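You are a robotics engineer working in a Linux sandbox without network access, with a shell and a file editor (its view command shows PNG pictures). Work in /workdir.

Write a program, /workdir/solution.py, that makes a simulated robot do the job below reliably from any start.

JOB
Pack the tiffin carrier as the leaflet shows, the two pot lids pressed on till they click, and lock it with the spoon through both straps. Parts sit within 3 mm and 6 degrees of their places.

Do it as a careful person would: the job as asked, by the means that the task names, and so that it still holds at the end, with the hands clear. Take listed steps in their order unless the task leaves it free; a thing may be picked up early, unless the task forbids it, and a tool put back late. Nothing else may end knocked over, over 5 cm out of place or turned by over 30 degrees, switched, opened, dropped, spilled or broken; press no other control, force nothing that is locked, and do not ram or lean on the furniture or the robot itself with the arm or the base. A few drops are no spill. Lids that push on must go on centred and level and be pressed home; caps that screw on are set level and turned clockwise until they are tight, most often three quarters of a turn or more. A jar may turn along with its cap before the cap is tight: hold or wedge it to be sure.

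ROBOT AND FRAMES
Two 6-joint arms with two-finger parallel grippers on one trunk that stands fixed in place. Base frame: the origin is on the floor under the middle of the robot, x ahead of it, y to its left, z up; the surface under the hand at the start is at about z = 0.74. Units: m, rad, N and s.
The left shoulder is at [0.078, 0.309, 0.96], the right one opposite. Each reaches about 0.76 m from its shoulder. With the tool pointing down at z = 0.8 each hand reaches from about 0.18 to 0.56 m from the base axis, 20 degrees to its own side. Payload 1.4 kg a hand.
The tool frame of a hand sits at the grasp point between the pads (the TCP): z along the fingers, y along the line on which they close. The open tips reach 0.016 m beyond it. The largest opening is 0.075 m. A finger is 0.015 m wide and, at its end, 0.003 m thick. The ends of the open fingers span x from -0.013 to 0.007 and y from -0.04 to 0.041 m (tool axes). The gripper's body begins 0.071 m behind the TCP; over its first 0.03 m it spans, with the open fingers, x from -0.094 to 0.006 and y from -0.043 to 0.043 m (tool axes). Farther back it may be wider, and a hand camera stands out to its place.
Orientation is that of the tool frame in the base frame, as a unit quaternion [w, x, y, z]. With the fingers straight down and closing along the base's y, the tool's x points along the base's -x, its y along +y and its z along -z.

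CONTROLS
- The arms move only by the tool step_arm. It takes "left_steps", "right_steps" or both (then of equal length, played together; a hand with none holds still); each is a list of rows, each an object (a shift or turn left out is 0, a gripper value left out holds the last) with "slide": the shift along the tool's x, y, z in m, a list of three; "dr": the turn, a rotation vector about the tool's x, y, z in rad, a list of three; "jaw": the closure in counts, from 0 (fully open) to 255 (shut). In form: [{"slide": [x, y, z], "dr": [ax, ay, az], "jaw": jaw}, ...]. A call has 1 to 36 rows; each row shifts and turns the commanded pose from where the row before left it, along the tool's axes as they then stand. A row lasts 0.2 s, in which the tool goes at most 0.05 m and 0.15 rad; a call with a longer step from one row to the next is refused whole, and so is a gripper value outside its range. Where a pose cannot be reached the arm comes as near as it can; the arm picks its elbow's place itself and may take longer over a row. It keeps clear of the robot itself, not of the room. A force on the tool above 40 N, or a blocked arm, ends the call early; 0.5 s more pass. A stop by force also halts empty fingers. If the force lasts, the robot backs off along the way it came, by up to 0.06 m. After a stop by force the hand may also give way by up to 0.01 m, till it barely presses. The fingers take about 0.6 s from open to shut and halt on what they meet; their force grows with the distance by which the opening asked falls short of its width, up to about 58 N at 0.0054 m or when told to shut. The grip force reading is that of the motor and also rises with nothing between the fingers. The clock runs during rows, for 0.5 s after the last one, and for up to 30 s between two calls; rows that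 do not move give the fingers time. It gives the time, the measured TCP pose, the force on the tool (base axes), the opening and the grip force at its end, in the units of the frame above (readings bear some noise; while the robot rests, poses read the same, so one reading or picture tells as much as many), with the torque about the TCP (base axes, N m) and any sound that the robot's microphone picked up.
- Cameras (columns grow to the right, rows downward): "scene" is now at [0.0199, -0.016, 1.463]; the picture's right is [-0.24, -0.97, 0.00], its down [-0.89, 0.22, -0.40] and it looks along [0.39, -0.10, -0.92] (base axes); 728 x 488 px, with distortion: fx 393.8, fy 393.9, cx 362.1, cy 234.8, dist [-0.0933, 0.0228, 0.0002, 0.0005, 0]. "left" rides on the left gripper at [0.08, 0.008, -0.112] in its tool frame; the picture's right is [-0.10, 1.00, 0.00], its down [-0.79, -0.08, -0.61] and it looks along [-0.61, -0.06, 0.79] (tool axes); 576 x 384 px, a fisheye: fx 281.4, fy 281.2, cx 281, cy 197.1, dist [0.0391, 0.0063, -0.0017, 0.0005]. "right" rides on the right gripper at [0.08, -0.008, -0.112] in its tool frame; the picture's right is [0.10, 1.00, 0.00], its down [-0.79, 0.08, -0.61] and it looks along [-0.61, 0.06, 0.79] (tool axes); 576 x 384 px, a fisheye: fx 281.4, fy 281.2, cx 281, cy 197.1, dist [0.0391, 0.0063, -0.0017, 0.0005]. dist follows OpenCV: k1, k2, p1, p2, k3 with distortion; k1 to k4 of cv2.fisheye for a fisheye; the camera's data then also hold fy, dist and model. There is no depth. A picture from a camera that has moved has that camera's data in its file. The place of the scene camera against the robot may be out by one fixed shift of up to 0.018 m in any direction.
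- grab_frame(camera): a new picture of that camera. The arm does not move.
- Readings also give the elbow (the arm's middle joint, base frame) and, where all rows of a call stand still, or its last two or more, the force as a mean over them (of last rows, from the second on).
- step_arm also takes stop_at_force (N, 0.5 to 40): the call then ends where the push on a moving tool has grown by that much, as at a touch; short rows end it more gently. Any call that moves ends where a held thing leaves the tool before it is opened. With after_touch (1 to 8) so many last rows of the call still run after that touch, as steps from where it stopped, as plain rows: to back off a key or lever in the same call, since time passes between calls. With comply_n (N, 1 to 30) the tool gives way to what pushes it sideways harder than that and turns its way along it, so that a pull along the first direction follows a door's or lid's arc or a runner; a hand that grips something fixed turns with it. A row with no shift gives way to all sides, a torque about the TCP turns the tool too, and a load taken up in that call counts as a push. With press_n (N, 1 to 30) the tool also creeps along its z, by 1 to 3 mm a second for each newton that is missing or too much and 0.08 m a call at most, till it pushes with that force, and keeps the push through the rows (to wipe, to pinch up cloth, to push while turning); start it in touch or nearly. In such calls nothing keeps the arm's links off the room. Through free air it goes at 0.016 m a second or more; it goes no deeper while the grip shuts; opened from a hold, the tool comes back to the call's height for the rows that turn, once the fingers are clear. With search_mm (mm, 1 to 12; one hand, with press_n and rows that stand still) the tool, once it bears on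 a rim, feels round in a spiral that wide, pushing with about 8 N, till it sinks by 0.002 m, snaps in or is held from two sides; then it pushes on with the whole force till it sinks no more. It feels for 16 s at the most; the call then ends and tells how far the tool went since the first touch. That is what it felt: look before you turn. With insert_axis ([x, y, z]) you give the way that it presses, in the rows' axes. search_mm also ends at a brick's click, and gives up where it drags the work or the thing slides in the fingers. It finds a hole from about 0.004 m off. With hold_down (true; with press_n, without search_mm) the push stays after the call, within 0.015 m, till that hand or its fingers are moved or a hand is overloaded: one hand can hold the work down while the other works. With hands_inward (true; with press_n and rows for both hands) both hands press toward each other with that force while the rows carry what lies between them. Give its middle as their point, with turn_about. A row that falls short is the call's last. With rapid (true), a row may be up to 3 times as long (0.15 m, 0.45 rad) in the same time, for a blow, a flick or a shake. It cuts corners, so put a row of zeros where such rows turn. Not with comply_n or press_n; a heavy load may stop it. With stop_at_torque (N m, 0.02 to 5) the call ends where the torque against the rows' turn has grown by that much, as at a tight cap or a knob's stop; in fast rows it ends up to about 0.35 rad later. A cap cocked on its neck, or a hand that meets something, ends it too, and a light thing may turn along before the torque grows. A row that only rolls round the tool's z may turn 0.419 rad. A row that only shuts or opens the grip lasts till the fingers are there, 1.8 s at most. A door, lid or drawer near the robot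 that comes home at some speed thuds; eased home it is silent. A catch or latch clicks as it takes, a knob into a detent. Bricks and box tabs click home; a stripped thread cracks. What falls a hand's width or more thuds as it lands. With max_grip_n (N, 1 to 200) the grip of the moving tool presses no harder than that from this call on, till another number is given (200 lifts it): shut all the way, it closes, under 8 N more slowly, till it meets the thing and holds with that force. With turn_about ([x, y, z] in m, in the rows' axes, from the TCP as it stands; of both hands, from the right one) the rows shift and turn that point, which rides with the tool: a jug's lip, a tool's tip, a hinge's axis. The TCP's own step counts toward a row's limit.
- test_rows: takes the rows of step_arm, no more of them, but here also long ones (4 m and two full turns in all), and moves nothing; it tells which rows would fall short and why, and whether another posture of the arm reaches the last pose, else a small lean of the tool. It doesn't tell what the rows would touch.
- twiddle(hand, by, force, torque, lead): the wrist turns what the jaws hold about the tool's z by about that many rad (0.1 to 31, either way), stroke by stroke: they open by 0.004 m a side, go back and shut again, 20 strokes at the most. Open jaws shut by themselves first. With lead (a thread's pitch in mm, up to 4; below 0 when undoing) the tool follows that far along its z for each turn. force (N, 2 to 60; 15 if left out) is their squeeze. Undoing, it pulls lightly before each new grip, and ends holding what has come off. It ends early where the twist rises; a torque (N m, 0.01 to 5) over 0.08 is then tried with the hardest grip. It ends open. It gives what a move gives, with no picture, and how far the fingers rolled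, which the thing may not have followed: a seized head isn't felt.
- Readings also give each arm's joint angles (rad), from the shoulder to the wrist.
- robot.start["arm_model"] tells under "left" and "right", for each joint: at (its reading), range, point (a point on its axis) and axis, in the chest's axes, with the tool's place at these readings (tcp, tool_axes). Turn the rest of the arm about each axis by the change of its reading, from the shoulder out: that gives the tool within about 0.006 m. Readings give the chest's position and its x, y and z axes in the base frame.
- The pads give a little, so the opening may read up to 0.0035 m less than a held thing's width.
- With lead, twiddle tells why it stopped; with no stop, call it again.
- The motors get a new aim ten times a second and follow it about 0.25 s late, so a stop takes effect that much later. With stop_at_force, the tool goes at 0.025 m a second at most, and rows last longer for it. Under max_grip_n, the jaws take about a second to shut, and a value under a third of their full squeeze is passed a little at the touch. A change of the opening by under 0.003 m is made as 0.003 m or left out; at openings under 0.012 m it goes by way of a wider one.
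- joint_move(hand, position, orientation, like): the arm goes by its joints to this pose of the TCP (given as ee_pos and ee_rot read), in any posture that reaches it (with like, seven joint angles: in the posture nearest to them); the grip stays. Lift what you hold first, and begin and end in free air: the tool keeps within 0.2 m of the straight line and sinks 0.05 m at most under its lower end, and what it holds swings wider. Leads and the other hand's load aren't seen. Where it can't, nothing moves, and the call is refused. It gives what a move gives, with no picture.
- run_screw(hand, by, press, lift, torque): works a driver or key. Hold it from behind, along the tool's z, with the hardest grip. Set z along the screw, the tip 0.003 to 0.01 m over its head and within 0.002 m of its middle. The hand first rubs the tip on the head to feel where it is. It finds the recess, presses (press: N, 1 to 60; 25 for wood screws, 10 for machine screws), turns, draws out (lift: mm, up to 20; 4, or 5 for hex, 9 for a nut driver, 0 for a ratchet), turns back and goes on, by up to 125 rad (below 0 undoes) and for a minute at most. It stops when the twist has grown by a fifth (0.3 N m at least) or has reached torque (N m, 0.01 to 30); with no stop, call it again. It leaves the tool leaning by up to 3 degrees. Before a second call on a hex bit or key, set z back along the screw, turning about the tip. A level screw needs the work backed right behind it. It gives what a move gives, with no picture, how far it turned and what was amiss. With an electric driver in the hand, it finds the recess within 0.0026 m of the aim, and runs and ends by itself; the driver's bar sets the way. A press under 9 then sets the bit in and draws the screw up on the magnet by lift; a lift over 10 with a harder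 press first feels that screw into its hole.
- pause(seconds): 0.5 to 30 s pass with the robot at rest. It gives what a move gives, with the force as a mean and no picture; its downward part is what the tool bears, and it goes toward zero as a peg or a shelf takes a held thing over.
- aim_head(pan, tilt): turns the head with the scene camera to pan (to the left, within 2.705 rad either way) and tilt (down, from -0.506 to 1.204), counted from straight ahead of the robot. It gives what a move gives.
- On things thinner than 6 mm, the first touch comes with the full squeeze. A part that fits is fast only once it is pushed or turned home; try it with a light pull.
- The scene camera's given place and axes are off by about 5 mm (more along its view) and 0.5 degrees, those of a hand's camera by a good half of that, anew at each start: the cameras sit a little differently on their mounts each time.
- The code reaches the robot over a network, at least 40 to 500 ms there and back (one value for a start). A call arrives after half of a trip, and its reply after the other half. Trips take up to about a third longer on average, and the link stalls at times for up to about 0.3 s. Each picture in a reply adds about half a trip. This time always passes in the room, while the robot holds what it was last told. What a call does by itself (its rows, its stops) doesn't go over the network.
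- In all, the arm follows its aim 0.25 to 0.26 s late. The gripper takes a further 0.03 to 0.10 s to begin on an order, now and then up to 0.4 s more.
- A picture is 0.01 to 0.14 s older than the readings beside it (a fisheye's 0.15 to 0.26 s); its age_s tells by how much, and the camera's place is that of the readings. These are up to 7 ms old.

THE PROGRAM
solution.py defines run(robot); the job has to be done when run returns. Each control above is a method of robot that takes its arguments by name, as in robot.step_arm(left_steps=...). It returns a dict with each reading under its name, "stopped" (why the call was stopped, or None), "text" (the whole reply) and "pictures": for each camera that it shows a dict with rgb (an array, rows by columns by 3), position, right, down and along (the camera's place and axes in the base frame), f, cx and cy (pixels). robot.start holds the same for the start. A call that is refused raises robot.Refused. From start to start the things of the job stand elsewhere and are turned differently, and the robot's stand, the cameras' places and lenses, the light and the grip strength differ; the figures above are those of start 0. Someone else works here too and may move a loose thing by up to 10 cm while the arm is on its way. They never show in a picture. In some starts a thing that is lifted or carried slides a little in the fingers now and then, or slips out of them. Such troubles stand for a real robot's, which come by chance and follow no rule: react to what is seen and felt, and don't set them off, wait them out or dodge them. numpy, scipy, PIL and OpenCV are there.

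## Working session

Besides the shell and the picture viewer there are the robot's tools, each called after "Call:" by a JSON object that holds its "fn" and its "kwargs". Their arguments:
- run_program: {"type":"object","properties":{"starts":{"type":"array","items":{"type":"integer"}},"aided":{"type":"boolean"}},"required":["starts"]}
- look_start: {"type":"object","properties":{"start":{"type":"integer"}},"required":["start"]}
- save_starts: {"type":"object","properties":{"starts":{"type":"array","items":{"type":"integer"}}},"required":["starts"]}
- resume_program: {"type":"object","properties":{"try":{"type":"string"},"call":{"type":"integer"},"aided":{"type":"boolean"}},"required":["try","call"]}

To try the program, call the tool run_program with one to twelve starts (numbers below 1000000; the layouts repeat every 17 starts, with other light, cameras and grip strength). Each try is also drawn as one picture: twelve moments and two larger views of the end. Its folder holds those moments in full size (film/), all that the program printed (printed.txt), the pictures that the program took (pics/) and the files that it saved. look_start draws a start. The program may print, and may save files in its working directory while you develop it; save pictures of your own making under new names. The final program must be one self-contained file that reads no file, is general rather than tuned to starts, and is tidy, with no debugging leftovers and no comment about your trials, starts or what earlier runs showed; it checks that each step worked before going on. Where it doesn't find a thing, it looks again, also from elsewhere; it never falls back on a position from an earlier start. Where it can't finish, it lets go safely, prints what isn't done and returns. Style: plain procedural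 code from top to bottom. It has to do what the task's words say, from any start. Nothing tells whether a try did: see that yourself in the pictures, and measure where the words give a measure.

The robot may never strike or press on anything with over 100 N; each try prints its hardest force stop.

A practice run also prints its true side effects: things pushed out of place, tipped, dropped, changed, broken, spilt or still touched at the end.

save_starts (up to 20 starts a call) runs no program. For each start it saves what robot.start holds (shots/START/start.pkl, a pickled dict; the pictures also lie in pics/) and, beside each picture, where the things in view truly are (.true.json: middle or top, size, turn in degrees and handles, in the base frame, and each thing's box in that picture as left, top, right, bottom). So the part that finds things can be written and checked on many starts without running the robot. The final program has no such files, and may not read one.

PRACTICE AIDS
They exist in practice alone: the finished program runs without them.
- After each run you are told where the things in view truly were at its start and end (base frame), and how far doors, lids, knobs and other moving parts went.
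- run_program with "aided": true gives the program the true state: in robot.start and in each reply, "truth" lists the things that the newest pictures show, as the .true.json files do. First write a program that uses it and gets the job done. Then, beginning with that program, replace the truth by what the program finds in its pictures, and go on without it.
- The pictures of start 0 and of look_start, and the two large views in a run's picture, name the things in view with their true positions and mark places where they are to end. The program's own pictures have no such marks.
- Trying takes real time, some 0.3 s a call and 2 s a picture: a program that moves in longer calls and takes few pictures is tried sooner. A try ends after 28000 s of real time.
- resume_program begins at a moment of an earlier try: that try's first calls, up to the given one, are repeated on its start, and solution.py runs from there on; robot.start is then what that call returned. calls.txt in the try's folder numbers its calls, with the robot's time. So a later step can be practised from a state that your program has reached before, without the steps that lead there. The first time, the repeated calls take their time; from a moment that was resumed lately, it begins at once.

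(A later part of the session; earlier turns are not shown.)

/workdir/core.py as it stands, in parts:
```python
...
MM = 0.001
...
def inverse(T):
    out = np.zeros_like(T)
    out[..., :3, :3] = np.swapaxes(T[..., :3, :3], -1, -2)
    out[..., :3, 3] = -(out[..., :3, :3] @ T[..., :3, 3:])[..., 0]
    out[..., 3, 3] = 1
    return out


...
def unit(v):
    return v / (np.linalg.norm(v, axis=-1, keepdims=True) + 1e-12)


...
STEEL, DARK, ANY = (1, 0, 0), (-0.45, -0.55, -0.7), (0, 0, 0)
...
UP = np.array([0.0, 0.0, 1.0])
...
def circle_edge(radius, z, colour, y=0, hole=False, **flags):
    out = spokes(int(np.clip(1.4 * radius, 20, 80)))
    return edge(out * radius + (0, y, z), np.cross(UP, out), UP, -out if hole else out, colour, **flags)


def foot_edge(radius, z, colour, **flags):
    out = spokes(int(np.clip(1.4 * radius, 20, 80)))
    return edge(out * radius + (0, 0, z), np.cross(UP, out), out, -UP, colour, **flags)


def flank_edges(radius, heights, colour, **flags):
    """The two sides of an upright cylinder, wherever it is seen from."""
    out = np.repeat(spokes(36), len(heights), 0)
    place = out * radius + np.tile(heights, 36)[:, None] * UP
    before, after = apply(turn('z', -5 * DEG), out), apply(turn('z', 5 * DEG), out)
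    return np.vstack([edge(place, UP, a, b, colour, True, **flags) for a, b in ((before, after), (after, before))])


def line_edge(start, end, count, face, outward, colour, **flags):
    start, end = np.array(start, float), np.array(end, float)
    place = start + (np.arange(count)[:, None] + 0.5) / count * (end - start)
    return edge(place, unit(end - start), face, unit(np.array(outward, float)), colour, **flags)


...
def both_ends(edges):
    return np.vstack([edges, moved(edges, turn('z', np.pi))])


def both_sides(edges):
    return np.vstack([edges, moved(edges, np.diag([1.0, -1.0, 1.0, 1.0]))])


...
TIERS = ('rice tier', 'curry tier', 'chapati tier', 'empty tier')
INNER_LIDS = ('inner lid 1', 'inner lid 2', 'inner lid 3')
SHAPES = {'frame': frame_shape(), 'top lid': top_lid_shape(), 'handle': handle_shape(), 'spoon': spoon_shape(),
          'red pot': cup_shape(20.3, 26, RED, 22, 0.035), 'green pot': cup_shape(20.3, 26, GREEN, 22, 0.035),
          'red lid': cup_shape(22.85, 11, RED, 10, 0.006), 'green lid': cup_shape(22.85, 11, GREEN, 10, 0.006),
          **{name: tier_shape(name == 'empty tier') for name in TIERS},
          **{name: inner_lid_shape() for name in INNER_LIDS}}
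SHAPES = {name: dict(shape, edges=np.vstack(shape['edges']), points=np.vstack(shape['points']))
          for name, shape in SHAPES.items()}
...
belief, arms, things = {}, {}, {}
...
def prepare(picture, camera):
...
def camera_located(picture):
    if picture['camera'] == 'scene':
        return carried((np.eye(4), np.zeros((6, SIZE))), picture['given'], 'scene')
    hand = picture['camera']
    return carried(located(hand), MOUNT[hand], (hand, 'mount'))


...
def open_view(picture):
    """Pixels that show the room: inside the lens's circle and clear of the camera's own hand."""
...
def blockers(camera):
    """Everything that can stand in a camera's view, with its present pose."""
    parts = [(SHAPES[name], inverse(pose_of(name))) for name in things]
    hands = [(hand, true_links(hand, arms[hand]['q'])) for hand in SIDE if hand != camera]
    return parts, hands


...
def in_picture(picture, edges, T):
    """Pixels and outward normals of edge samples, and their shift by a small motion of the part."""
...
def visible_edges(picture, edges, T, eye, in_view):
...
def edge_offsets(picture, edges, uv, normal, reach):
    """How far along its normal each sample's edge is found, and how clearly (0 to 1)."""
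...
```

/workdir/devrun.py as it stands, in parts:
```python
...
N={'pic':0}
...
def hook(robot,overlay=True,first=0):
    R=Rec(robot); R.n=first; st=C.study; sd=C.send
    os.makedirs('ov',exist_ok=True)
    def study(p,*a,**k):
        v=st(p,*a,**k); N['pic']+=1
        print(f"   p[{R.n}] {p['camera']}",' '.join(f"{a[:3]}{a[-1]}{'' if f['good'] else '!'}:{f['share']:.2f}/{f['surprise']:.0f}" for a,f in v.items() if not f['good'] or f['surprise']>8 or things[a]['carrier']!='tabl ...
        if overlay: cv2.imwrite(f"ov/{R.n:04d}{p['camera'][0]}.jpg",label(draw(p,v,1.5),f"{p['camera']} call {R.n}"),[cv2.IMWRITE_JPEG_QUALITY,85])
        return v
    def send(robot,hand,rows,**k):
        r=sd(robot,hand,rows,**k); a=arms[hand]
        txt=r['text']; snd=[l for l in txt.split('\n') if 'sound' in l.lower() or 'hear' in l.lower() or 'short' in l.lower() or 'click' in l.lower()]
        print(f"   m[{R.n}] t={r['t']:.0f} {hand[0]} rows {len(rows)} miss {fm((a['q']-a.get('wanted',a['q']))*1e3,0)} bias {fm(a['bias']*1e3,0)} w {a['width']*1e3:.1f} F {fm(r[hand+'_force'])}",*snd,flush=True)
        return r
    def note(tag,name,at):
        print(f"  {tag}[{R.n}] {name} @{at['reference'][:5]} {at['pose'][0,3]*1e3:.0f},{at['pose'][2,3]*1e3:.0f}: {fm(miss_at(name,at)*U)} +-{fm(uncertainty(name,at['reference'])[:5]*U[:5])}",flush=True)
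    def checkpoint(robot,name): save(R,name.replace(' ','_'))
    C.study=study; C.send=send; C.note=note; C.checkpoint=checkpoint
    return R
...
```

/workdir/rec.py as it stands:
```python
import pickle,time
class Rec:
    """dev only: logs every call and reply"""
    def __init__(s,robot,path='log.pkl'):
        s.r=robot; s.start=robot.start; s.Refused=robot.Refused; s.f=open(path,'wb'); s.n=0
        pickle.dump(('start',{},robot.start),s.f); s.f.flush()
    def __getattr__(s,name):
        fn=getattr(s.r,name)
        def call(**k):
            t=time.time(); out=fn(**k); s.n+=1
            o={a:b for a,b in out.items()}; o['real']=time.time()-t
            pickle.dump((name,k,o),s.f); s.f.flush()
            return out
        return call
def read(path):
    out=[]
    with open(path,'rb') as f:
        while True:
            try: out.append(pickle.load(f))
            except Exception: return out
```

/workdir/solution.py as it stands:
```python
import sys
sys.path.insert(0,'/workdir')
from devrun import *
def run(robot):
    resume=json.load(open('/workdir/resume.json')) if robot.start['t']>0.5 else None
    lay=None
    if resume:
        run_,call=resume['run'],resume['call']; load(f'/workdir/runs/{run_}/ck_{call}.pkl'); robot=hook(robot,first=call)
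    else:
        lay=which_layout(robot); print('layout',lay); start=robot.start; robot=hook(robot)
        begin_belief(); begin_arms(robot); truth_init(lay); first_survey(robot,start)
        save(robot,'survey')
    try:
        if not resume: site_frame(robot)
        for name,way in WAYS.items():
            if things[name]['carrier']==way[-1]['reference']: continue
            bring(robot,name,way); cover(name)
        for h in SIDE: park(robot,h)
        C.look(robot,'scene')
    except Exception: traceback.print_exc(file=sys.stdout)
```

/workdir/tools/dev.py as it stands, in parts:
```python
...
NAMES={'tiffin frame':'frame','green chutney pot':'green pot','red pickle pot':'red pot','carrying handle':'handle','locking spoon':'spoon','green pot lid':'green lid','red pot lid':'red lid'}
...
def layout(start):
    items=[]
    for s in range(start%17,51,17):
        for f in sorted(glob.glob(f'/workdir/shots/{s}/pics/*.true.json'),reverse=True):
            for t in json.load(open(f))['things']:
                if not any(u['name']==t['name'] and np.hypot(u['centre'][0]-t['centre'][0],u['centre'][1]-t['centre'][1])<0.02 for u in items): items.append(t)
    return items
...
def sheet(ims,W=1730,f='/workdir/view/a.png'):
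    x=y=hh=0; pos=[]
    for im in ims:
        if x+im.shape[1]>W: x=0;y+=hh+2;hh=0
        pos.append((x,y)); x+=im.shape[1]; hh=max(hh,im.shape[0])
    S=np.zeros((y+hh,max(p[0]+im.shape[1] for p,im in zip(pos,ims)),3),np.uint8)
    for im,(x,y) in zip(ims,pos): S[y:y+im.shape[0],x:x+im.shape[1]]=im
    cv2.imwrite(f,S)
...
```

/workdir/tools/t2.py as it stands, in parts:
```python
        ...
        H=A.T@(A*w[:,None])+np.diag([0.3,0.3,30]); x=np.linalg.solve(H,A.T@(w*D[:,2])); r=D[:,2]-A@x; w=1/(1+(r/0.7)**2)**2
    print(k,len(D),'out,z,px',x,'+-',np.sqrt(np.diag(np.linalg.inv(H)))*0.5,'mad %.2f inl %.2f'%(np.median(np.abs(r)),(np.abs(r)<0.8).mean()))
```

View /workdir/view/a.png

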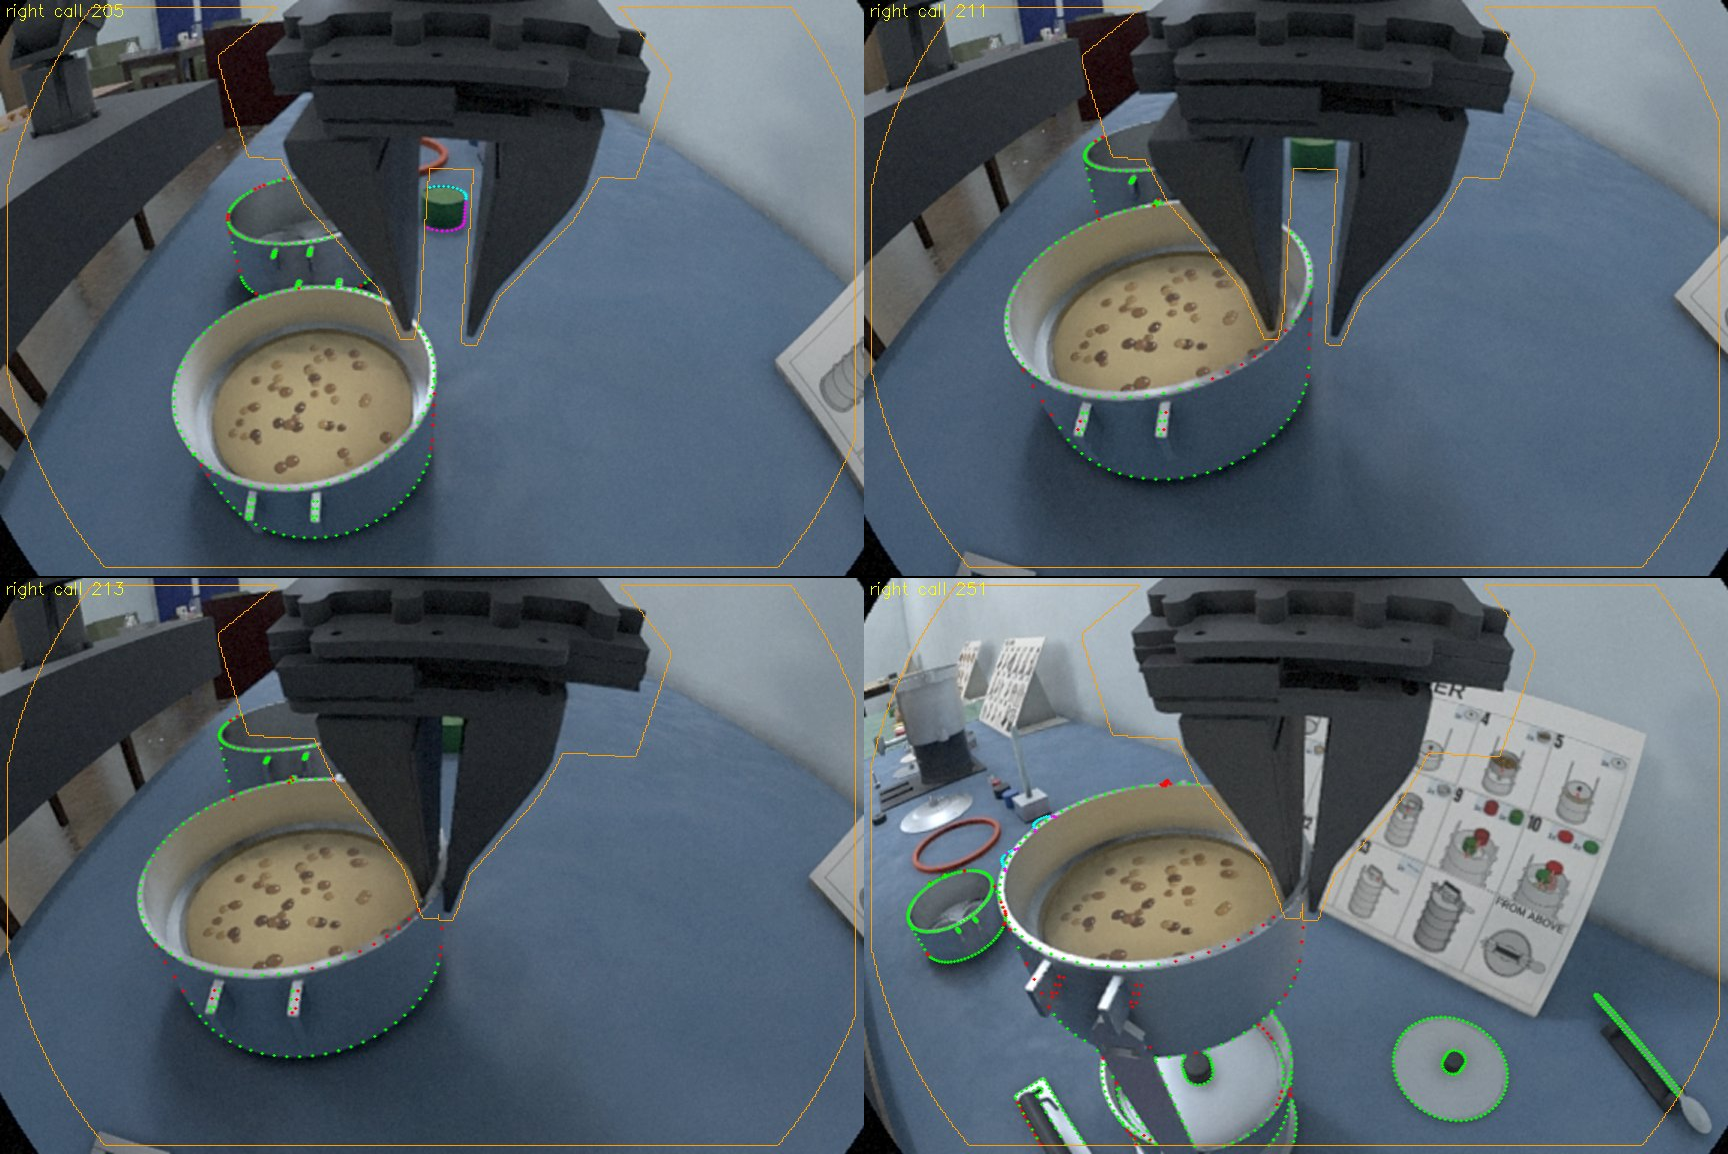

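```bash
cd /workdir/tools; python - <<'EOF'
from dev import *
for t in layout(0):
    if NAMES.get(t['name'],t['name']) in SHAPES or t['name'] in('inner lid','spoon rest'): print(t['name'],t.get('size'),t.get('foot_top_z'),{k:v for k,v in t.items() if k not in('name','size','foot_top_z','centre','yaw','box')})
ims=[]
for run,call,box in (('013_start15',251,(80,120,330,330)),('013_start15',213,(80,120,330,330)),('012_start12',159,(80,120,330,330)),('012_start12',179,(80,170,330,380))):
    L=read(f'/workdir/runs/{run}/log.pkl'); p=L[call][2]['pictures']['right']['rgb'][::-1,::-1,::-1]
    ims.append(cv2.resize((255*(p[box[1]:box[3],box[0]:box[2]]/255.)**0.7).astype(np.uint8),None,fx=3.4,fy=3.4,interpolation=cv2.INTER_CUBIC))
sheet(ims)
EOF
```

```text
tiffin frame [0.124, 0.124, 0.228] [0.74, 0.968] {'tilt': 0}
rice tier [0.132, 0.113, 0.051] [0.74, 0.791] {'tilt': 0}
inner lid [0.103, 0.103, 0.015] [0.74, 0.755] {'tilt': 0}
curry tier [0.132, 0.113, 0.051] [0.74, 0.791] {'tilt': 0}
inner lid [0.103, 0.103, 0.015] [0.74, 0.755] {'tilt': 0}
chapati tier [0.132, 0.113, 0.051] [0.74, 0.791] {'tilt': 0}
inner lid [0.103, 0.103, 0.015] [0.74, 0.755] {'tilt': 0}
empty tier [0.132, 0.113, 0.051] [0.74, 0.791] {'tilt': 0}
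green chutney pot [0.04, 0.04, 0.026] [0.74, 0.766] {'tilt': 0}
red pickle pot [0.04, 0.04, 0.026] [0.74, 0.766] {'tilt': 0}
top lid [0.113, 0.113, 0.021] [0.74, 0.761] {'tilt': 0}
carrying handle [0.138, 0.03, 0.049] [0.74, 0.789] {'tilt': 0}
locking spoon [0.185, 0.028, 0.006] [0.753, 0.759] {'tilt': 0}
green pot lid [0.046, 0.046, 0.011] [0.74, 0.751] {'tilt': 0}
red pot lid [0.046, 0.046, 0.011] [0.74, 0.751] {'tilt': 0}
spoon rest [0.11, 0.028, 0.016] [0.74, 0.756] {'tilt': 0}
```

View /workdir/view/a.png

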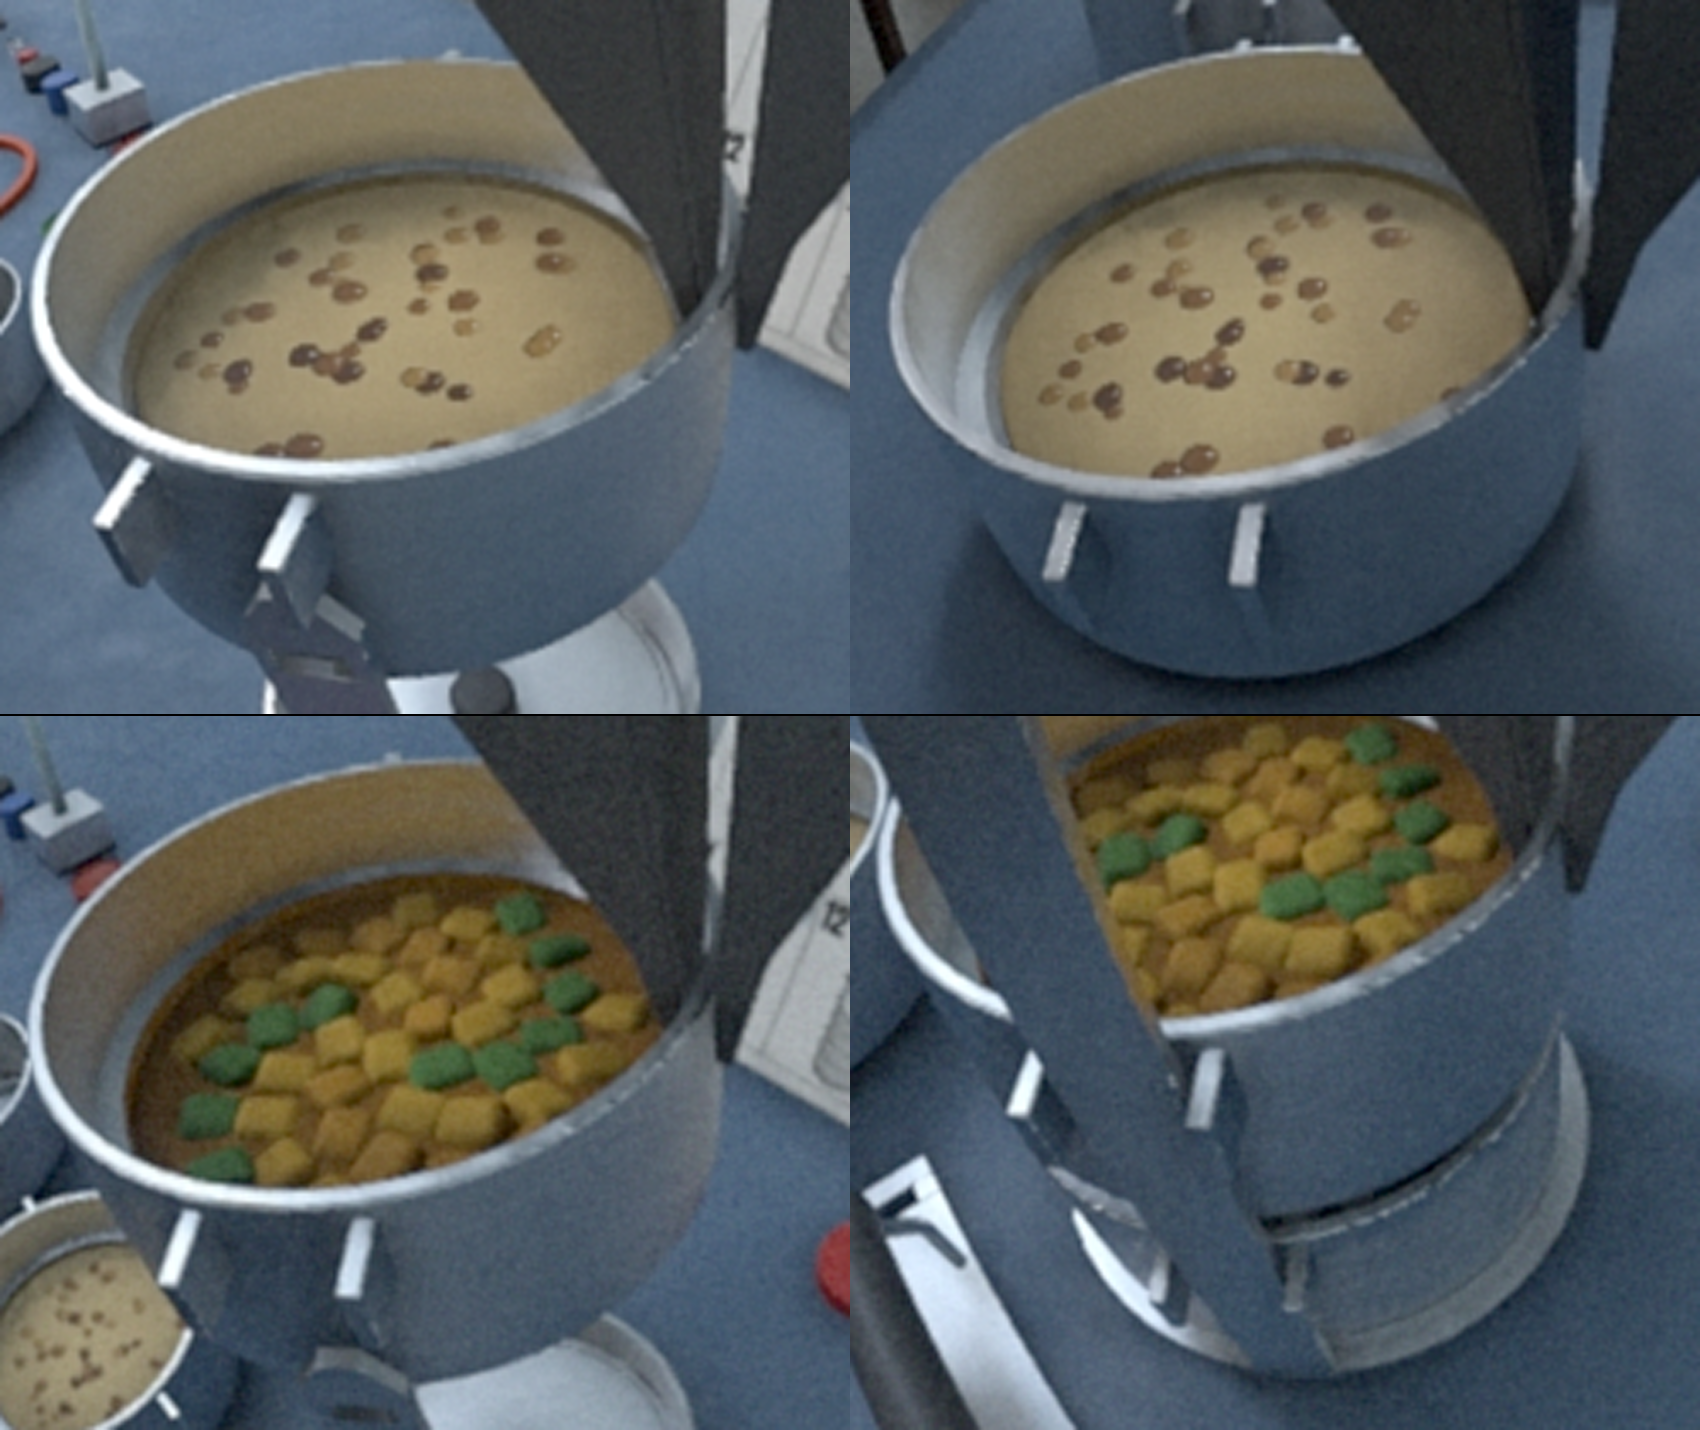

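```bash
cd /workdir; df -h . | tail -1; du -sh runs; python - <<'EOF'
s=open('devrun.py').read()
s=s.replace("""        v=st(p,*a,**k); N['pic']+=1
""","""        before=pickle.dumps((dict(belief,P=belief['P'].astype(np.float32)),arms,things))
        v=st(p,*a,**k); N['pic']+=1
        pickle.dump((R.n,p['camera'],before,{n:(f['pose'],f['good'],f['share'],things[n]['carrier']) for n,f in v.items()}),SF); SF.flush()
""").replace("    os.makedirs('ov',exist_ok=True)\n","    os.makedirs('ov',exist_ok=True); SF=open('states.pkl','wb')\n")
open('devrun.py','w').write(s)
EOF
cat > tools/replay.py <<'EOF'
"""runs solution.py against a logged try (works while the code gives the same calls)"""
import sys,os,shutil; sys.path.insert(0,'/workdir')
from rec import read
run=sys.argv[1]; L=read(f'/workdir/runs/{run}/log.pkl'); d=f'/tmp/replay/{run}'; os.makedirs(d,exist_ok=True); os.chdir(d)
class R:
    Refused=ValueError; start=L[0][2]; i=0
    def __getattr__(s,n):
        def f(**k):
            s.i+=1
            if s.i>=len(L) or L[s.i][0]!=n: print('diverged at',s.i,file=sys.stderr); raise SystemExit
            return L[s.i][2]
        return f
import solution
try: solution.run(R())
finally: shutil.copy('states.pkl',f'/workdir/runs/{run}/states.pkl')
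EOF
(OMP_NUM_THREADS=1 python tools/replay.py 013_start12 > /tmp/a.txt &  OMP_NUM_THREADS=1 python tools/replay.py 013_start15 > /tmp/b.txt; wait); tail -2 /tmp/a.txt /tmp/b.txt; ls -la runs/013*/states.pkl
```

```text
/dev/vda        252G  2.7G   79G   4% /
927M	runs
-rw-r--r-- 1 agent agent 19069069 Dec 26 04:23 runs/013_start12/states.pkl
-rw-r--r-- 1 agent agent 11063507 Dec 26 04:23 runs/013_start15/states.pkltail: option used in invalid context -- 2
```

```bash
cd /workdir; cat >> tools/dev.py <<'EOF'
def states(run):
    d=glob.glob(f'/workdir/runs/{run}*')[0]; L=read(d+'/log.pkl'); S=read(d+'/states.pkl'); first=S[0][0]-1 if L[0][2]['t']>0.5 else 0
    for n,cam,before,res in S:
        o=L[n-first][2] if L[n-first][0]=='grab_frame' else L[0][2]
        if cam in o.get('pictures',{}): yield n,cam,o['pictures'][cam],before,res
def restore(before):
    for d,s in zip((belief,arms,things),pickle.loads(before)): d.clear(); d.update(s)
    belief['P']=belief['P'].astype(float)
EOF
cat > tools/m1.py <<'EOF'
"""mean profiles across the rim / lug / foot of tiers, by range and side"""
from dev import *
import collections
acc=collections.defaultdict(list)
for run in ('013_start12','013_start15','012_start15')[:2]:
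    for n,cam,pic,before,res in states(run):
        restore(before); p=prepare(pic,cam); p['clear']=open_view(p); eye=camera_located(p)[0]; iv=None
        for name,(T,good,share,car) in res.items():
            if name not in TIERS or not good or share<0.8: continue
            iv=iv or blockers(cam)
            E=circle_edge(55.25,49.75,STEEL); E=visible_edges(p,E,T,eye,iv)
            if len(E)<30: continue
            uv,nr,J,sl=in_picture(p,E,T); sc=np.linalg.norm(J[:,:3],axis=1)*MM
            v=unit(inverse(T)[:3,3]-E[:,:3]); side=(v*E[:,9:12]).sum(1)
            off,cl=edge_offsets(p,E,uv+nr*(np.cbrt((1.25*sc)**3+1.2**3))[:,None],nr,1.5); off+=np.cbrt((1.25*sc)**3+1.2**3)
            for s,a,o,c in zip(sc,side,off,cl):
                if c>0.9: acc[(int(np.digitize(s,(0.8,1.2,1.7,2.3,3))),int(np.digitize(a,(-0.4,-0.1,0.2))))].append((s,o))
for k in sorted(acc):
    a=np.array(acc[k]); print(k,len(a),'px/mm %.2f'%a[:,0].mean(),'offset px %.2f'%np.median(a[:,1]),'mm %.2f'%np.median(a[:,1]/a[:,0]))
EOF
cd tools; OMP_NUM_THREADS=1 python m1.py
```

```text
(0, 0) 3311 px/mm 0.61 offset px 1.43 mm 2.32
(0, 1) 1147 px/mm 0.63 offset px 1.34 mm 2.09
(0, 2) 993 px/mm 0.64 offset px 1.15 mm 1.78
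(0, 3) 2716 px/mm 0.65 offset px 0.84 mm 1.27
(1, 0) 1434 px/mm 0.94 offset px 1.68 mm 1.80
(1, 1) 910 px/mm 0.95 offset px 1.49 mm 1.59
(1, 2) 917 px/mm 0.99 offset px 1.22 mm 1.22
(1, 3) 1590 px/mm 0.98 offset px 0.63 mm 0.67
(2, 0) 2703 px/mm 1.49 offset px 2.42 mm 1.64
(2, 1) 408 px/mm 1.54 offset px 2.24 mm 1.43
(2, 2) 259 px/mm 1.41 offset px 1.41 mm 1.04
(2, 3) 560 px/mm 1.31 offset px 0.65 mm 0.50
(3, 0) 417 px/mm 1.77 offset px 2.64 mm 1.49
(3, 1) 933 px/mm 1.88 offset px 2.46 mm 1.32
(3, 2) 1040 px/mm 2.00 offset px 1.95 mm 0.99
(3, 3) 551 px/mm 2.06 offset px 1.41 mm 0.69
(4, 2) 78 px/mm 2.34 offset px 1.82 mm 0.79
(4, 3) 334 px/mm 2.41 offset px 1.93 mm 0.79
```

```bash
cd /workdir; cat > tools/m2.py <<'EOF'
"""median offsets of edge groups, by scale. usage: m2.py kind runs..."""
from dev import *
import collections
G={'tier':(TIERS,{'lug in':lambda:both_ends(both_sides(line_edge((58,9.8,48),(65,9.8,48),5,UP,(0,-1,0),STEEL))),
 'lug out':lambda:both_ends(both_sides(line_edge((58,12.2,48),(65,12.2,48),5,UP,(0,1,0),STEEL))),
 'lug end':lambda:both_ends(both_sides(line_edge((66,10.5,48),(66,11.5,48),2,UP,(1,0,0),STEEL))),
 'foot':lambda:foot_edge(56.2,5,ANY),'flank':lambda:flank_edges(56.2,(12,20,28,36),ANY)}),
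 'lid':(INNER_LIDS,{'rim':lambda:circle_edge(52.2,2.4,STEEL),'ktop':lambda:circle_edge(8.9,13.1,DARK,silhouette=True),'kflank':lambda:flank_edges(8.9,(5,8.5,12),DARK),'kfoot':lambda:foot_edge(8.9,2.4,DARK)}),
 'frame':(('frame',),{'rim':lambda:circle_edge(61.8,3.3,STEEL)})}
names,groups=G[sys.argv[1]]; groups={k:g() for k,g in groups.items()}
acc=collections.defaultdict(list)
for run in sys.argv[2:]:
    for n,cam,pic,before,res in states(run):
        restore(before); p=prepare(pic,cam); p['clear']=open_view(p); eye=camera_located(p)[0]; iv=None
        for name,(T,good,share,car) in res.items():
            if name not in names or not good or share<0.75: continue
            iv=iv or blockers(cam)
            for g,E in groups.items():
                E=visible_edges(p,E,T,eye,iv)
                if len(E)<2: continue
                uv,nr,J,sl=in_picture(p,E,T); sc=np.linalg.norm(J[:,:3],axis=1)*MM
                off,cl=edge_offsets(p,E,uv,nr,3)
                for s,o,c in zip(sc,off,cl):
                    if c>0.9: acc[(g,int(np.digitize(s,(0.8,1.2,1.7,2.3,3))))].append((s,o))
for k in sorted(acc):
    a=np.array(acc[k]); print(k,len(a),'px/mm %.2f'%a[:,0].mean(),'offset px %.2f'%np.median(a[:,1]),'mm %.2f'%np.median(a[:,1]/a[:,0]),'mad %.2f'%np.median(np.abs(a[:,1]-np.median(a[:,1]))))
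EOF
cd tools; OMP_NUM_THREADS=1 python m2.py tier 013_start12 013_start15 > /tmp/a.txt & cd /workdir/tools; OMP_NUM_THREADS=1 python m2.py lid 013_start12 013_start15; wait; cat /tmp/a.txt
```

```text
('kflank', 0) 472 px/mm 0.68 offset px -0.16 mm -0.23 mad 0.10
('kflank', 1) 206 px/mm 0.96 offset px -0.14 mm -0.16 mad 0.12
('kflank', 2) 65 px/mm 1.47 offset px -0.18 mm -0.13 mad 0.13
('kflank', 3) 41 px/mm 1.89 offset px -0.21 mm -0.10 mad 0.15
('kflank', 4) 8 px/mm 2.35 offset px -0.30 mm -0.13 mad 0.28
('kfoot', 0) 675 px/mm 0.67 offset px 0.02 mm 0.02 mad 0.16
('kfoot', 1) 370 px/mm 0.95 offset px 0.06 mm 0.06 mad 0.18
('kfoot', 2) 109 px/mm 1.46 offset px 0.37 mm 0.26 mad 0.29
('kfoot', 3) 157 px/mm 1.87 offset px 0.62 mm 0.32 mad 0.19
('kfoot', 4) 14 px/mm 2.45 offset px 0.97 mm 0.41 mad 0.21
('ktop', 0) 592 px/mm 0.68 offset px -0.33 mm -0.48 mad 0.11
('ktop', 1) 337 px/mm 0.91 offset px -0.26 mm -0.29 mad 0.13
('ktop', 2) 84 px/mm 1.55 offset px -0.27 mm -0.17 mad 0.12
('ktop', 3) 125 px/mm 1.88 offset px -0.18 mm -0.09 mad 0.15
('ktop', 4) 19 px/mm 2.41 offset px 0.23 mm 0.10 mad 0.33
('rim', 0) 5670 px/mm 0.67 offset px -0.11 mm -0.16 mad 0.10
('rim', 1) 2219 px/mm 0.95 offset px -0.11 mm -0.12 mad 0.13
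('rim', 2) 1109 px/mm 1.48 offset px -0.03 mm -0.02 mad 0.11
('rim', 3) 883 px/mm 1.90 offset px 0.03 mm 0.02 mad 0.13
('rim', 4) 68 px/mm 2.37 offset px 0.06 mm 0.02 mad 0.14
('flank', 0) 591 px/mm 0.63 offset px -0.37 mm -0.53 mad 0.81
('flank', 1) 434 px/mm 0.98 offset px -0.03 mm -0.04 mad 0.65
('flank', 2) 312 px/mm 1.53 offset px -0.02 mm -0.01 mad 0.76
('flank', 3) 420 px/mm 1.85 offset px 0.55 mm 0.29 mad 0.60
('foot', 0) 3009 px/mm 0.64 offset px -0.13 mm -0.20 mad 0.22
('foot', 1) 1878 px/mm 0.99 offset px -0.30 mm -0.30 mad 0.27
('foot', 2) 1213 px/mm 1.48 offset px -0.01 mm -0.01 mad 0.36
('foot', 3) 1927 px/mm 1.88 offset px -0.00 mm -0.00 mad 0.40
('lug end', 0) 1024 px/mm 0.64 offset px 0.19 mm 0.30 mad 0.34
('lug end', 1) 439 px/mm 0.93 offset px 0.37 mm 0.41 mad 0.31
('lug end', 2) 472 px/mm 1.36 offset px 0.06 mm 0.05 mad 0.44
('lug end', 3) 213 px/mm 1.97 offset px 0.05 mm 0.02 mad 0.20
('lug end', 4) 322 px/mm 2.71 offset px 0.05 mm 0.02 mad 0.28
('lug end', 5) 2 px/mm 3.12 offset px -0.22 mm -0.07 mad 0.11
('lug in', 0) 2353 px/mm 0.63 offset px 0.58 mm 0.93 mad 0.13
('lug in', 1) 1066 px/mm 0.94 offset px 0.43 mm 0.45 mad 0.13
('lug in', 2) 951 px/mm 1.38 offset px 0.30 mm 0.22 mad 0.22
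('lug in', 3) 538 px/mm 1.98 offset px 0.23 mm 0.12 mad 0.18
('lug in', 4) 677 px/mm 2.66 offset px -0.02 mm -0.01 mad 0.18
('lug out', 0) 2425 px/mm 0.62 offset px 0.74 mm 1.20 mad 0.13
('lug out', 1) 1159 px/mm 0.94 offset px 0.60 mm 0.67 mad 0.15
('lug out', 2) 1073 px/mm 1.38 offset px 0.52 mm 0.38 mad 0.26
('lug out', 3) 586 px/mm 1.98 offset px 0.67 mm 0.34 mad 0.25
('lug out', 4) 724 px/mm 2.67 offset px 0.91 mm 0.35 mad 0.33
('lug out', 5) 1 px/mm 3.03 offset px -0.10 mm -0.03 mad 0.00
```

```bash
cd /workdir/tools; python - <<'EOF'
from dev import *
for l in range(17):
    print(l,' | '.join(f"{t['name'][:10]} {t['centre'][0]*100:.0f},{t['centre'][1]*100:.0f} {'x'.join(str(round(s*100)) for s in t['size'])}" for t in layout(l) if 'centre' in t and NAMES.get(t['name'],t['name']) not in SHAPES and t['name'] not in('inner lid','spoon rest') and t['centre'][1]<0.72))
EOF
```

```text
0 sealing ri 34,48 16x16x1 | tiffin lea 69,-12 42x19x26
1 
2 
3 sealing ri 40,58 16x16x1
4 sealing ri 40,53 16x16x1
5 sealing ri 44,48 16x16x1
6 
7 sealing ri 40,48 16x16x1
8 sealing ri 34,48 16x16x1 | gauge tube 49,47 1x1x16
9 
10 
11 tiffin lea 71,-20 42x19x26
12 tiffin lea 70,-22 42x19x26
13 sealing ri 40,48 16x16x1
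14 
15 gauge tube 49,47 1x1x16
16 sealing ri 40,43 16x16x1
```

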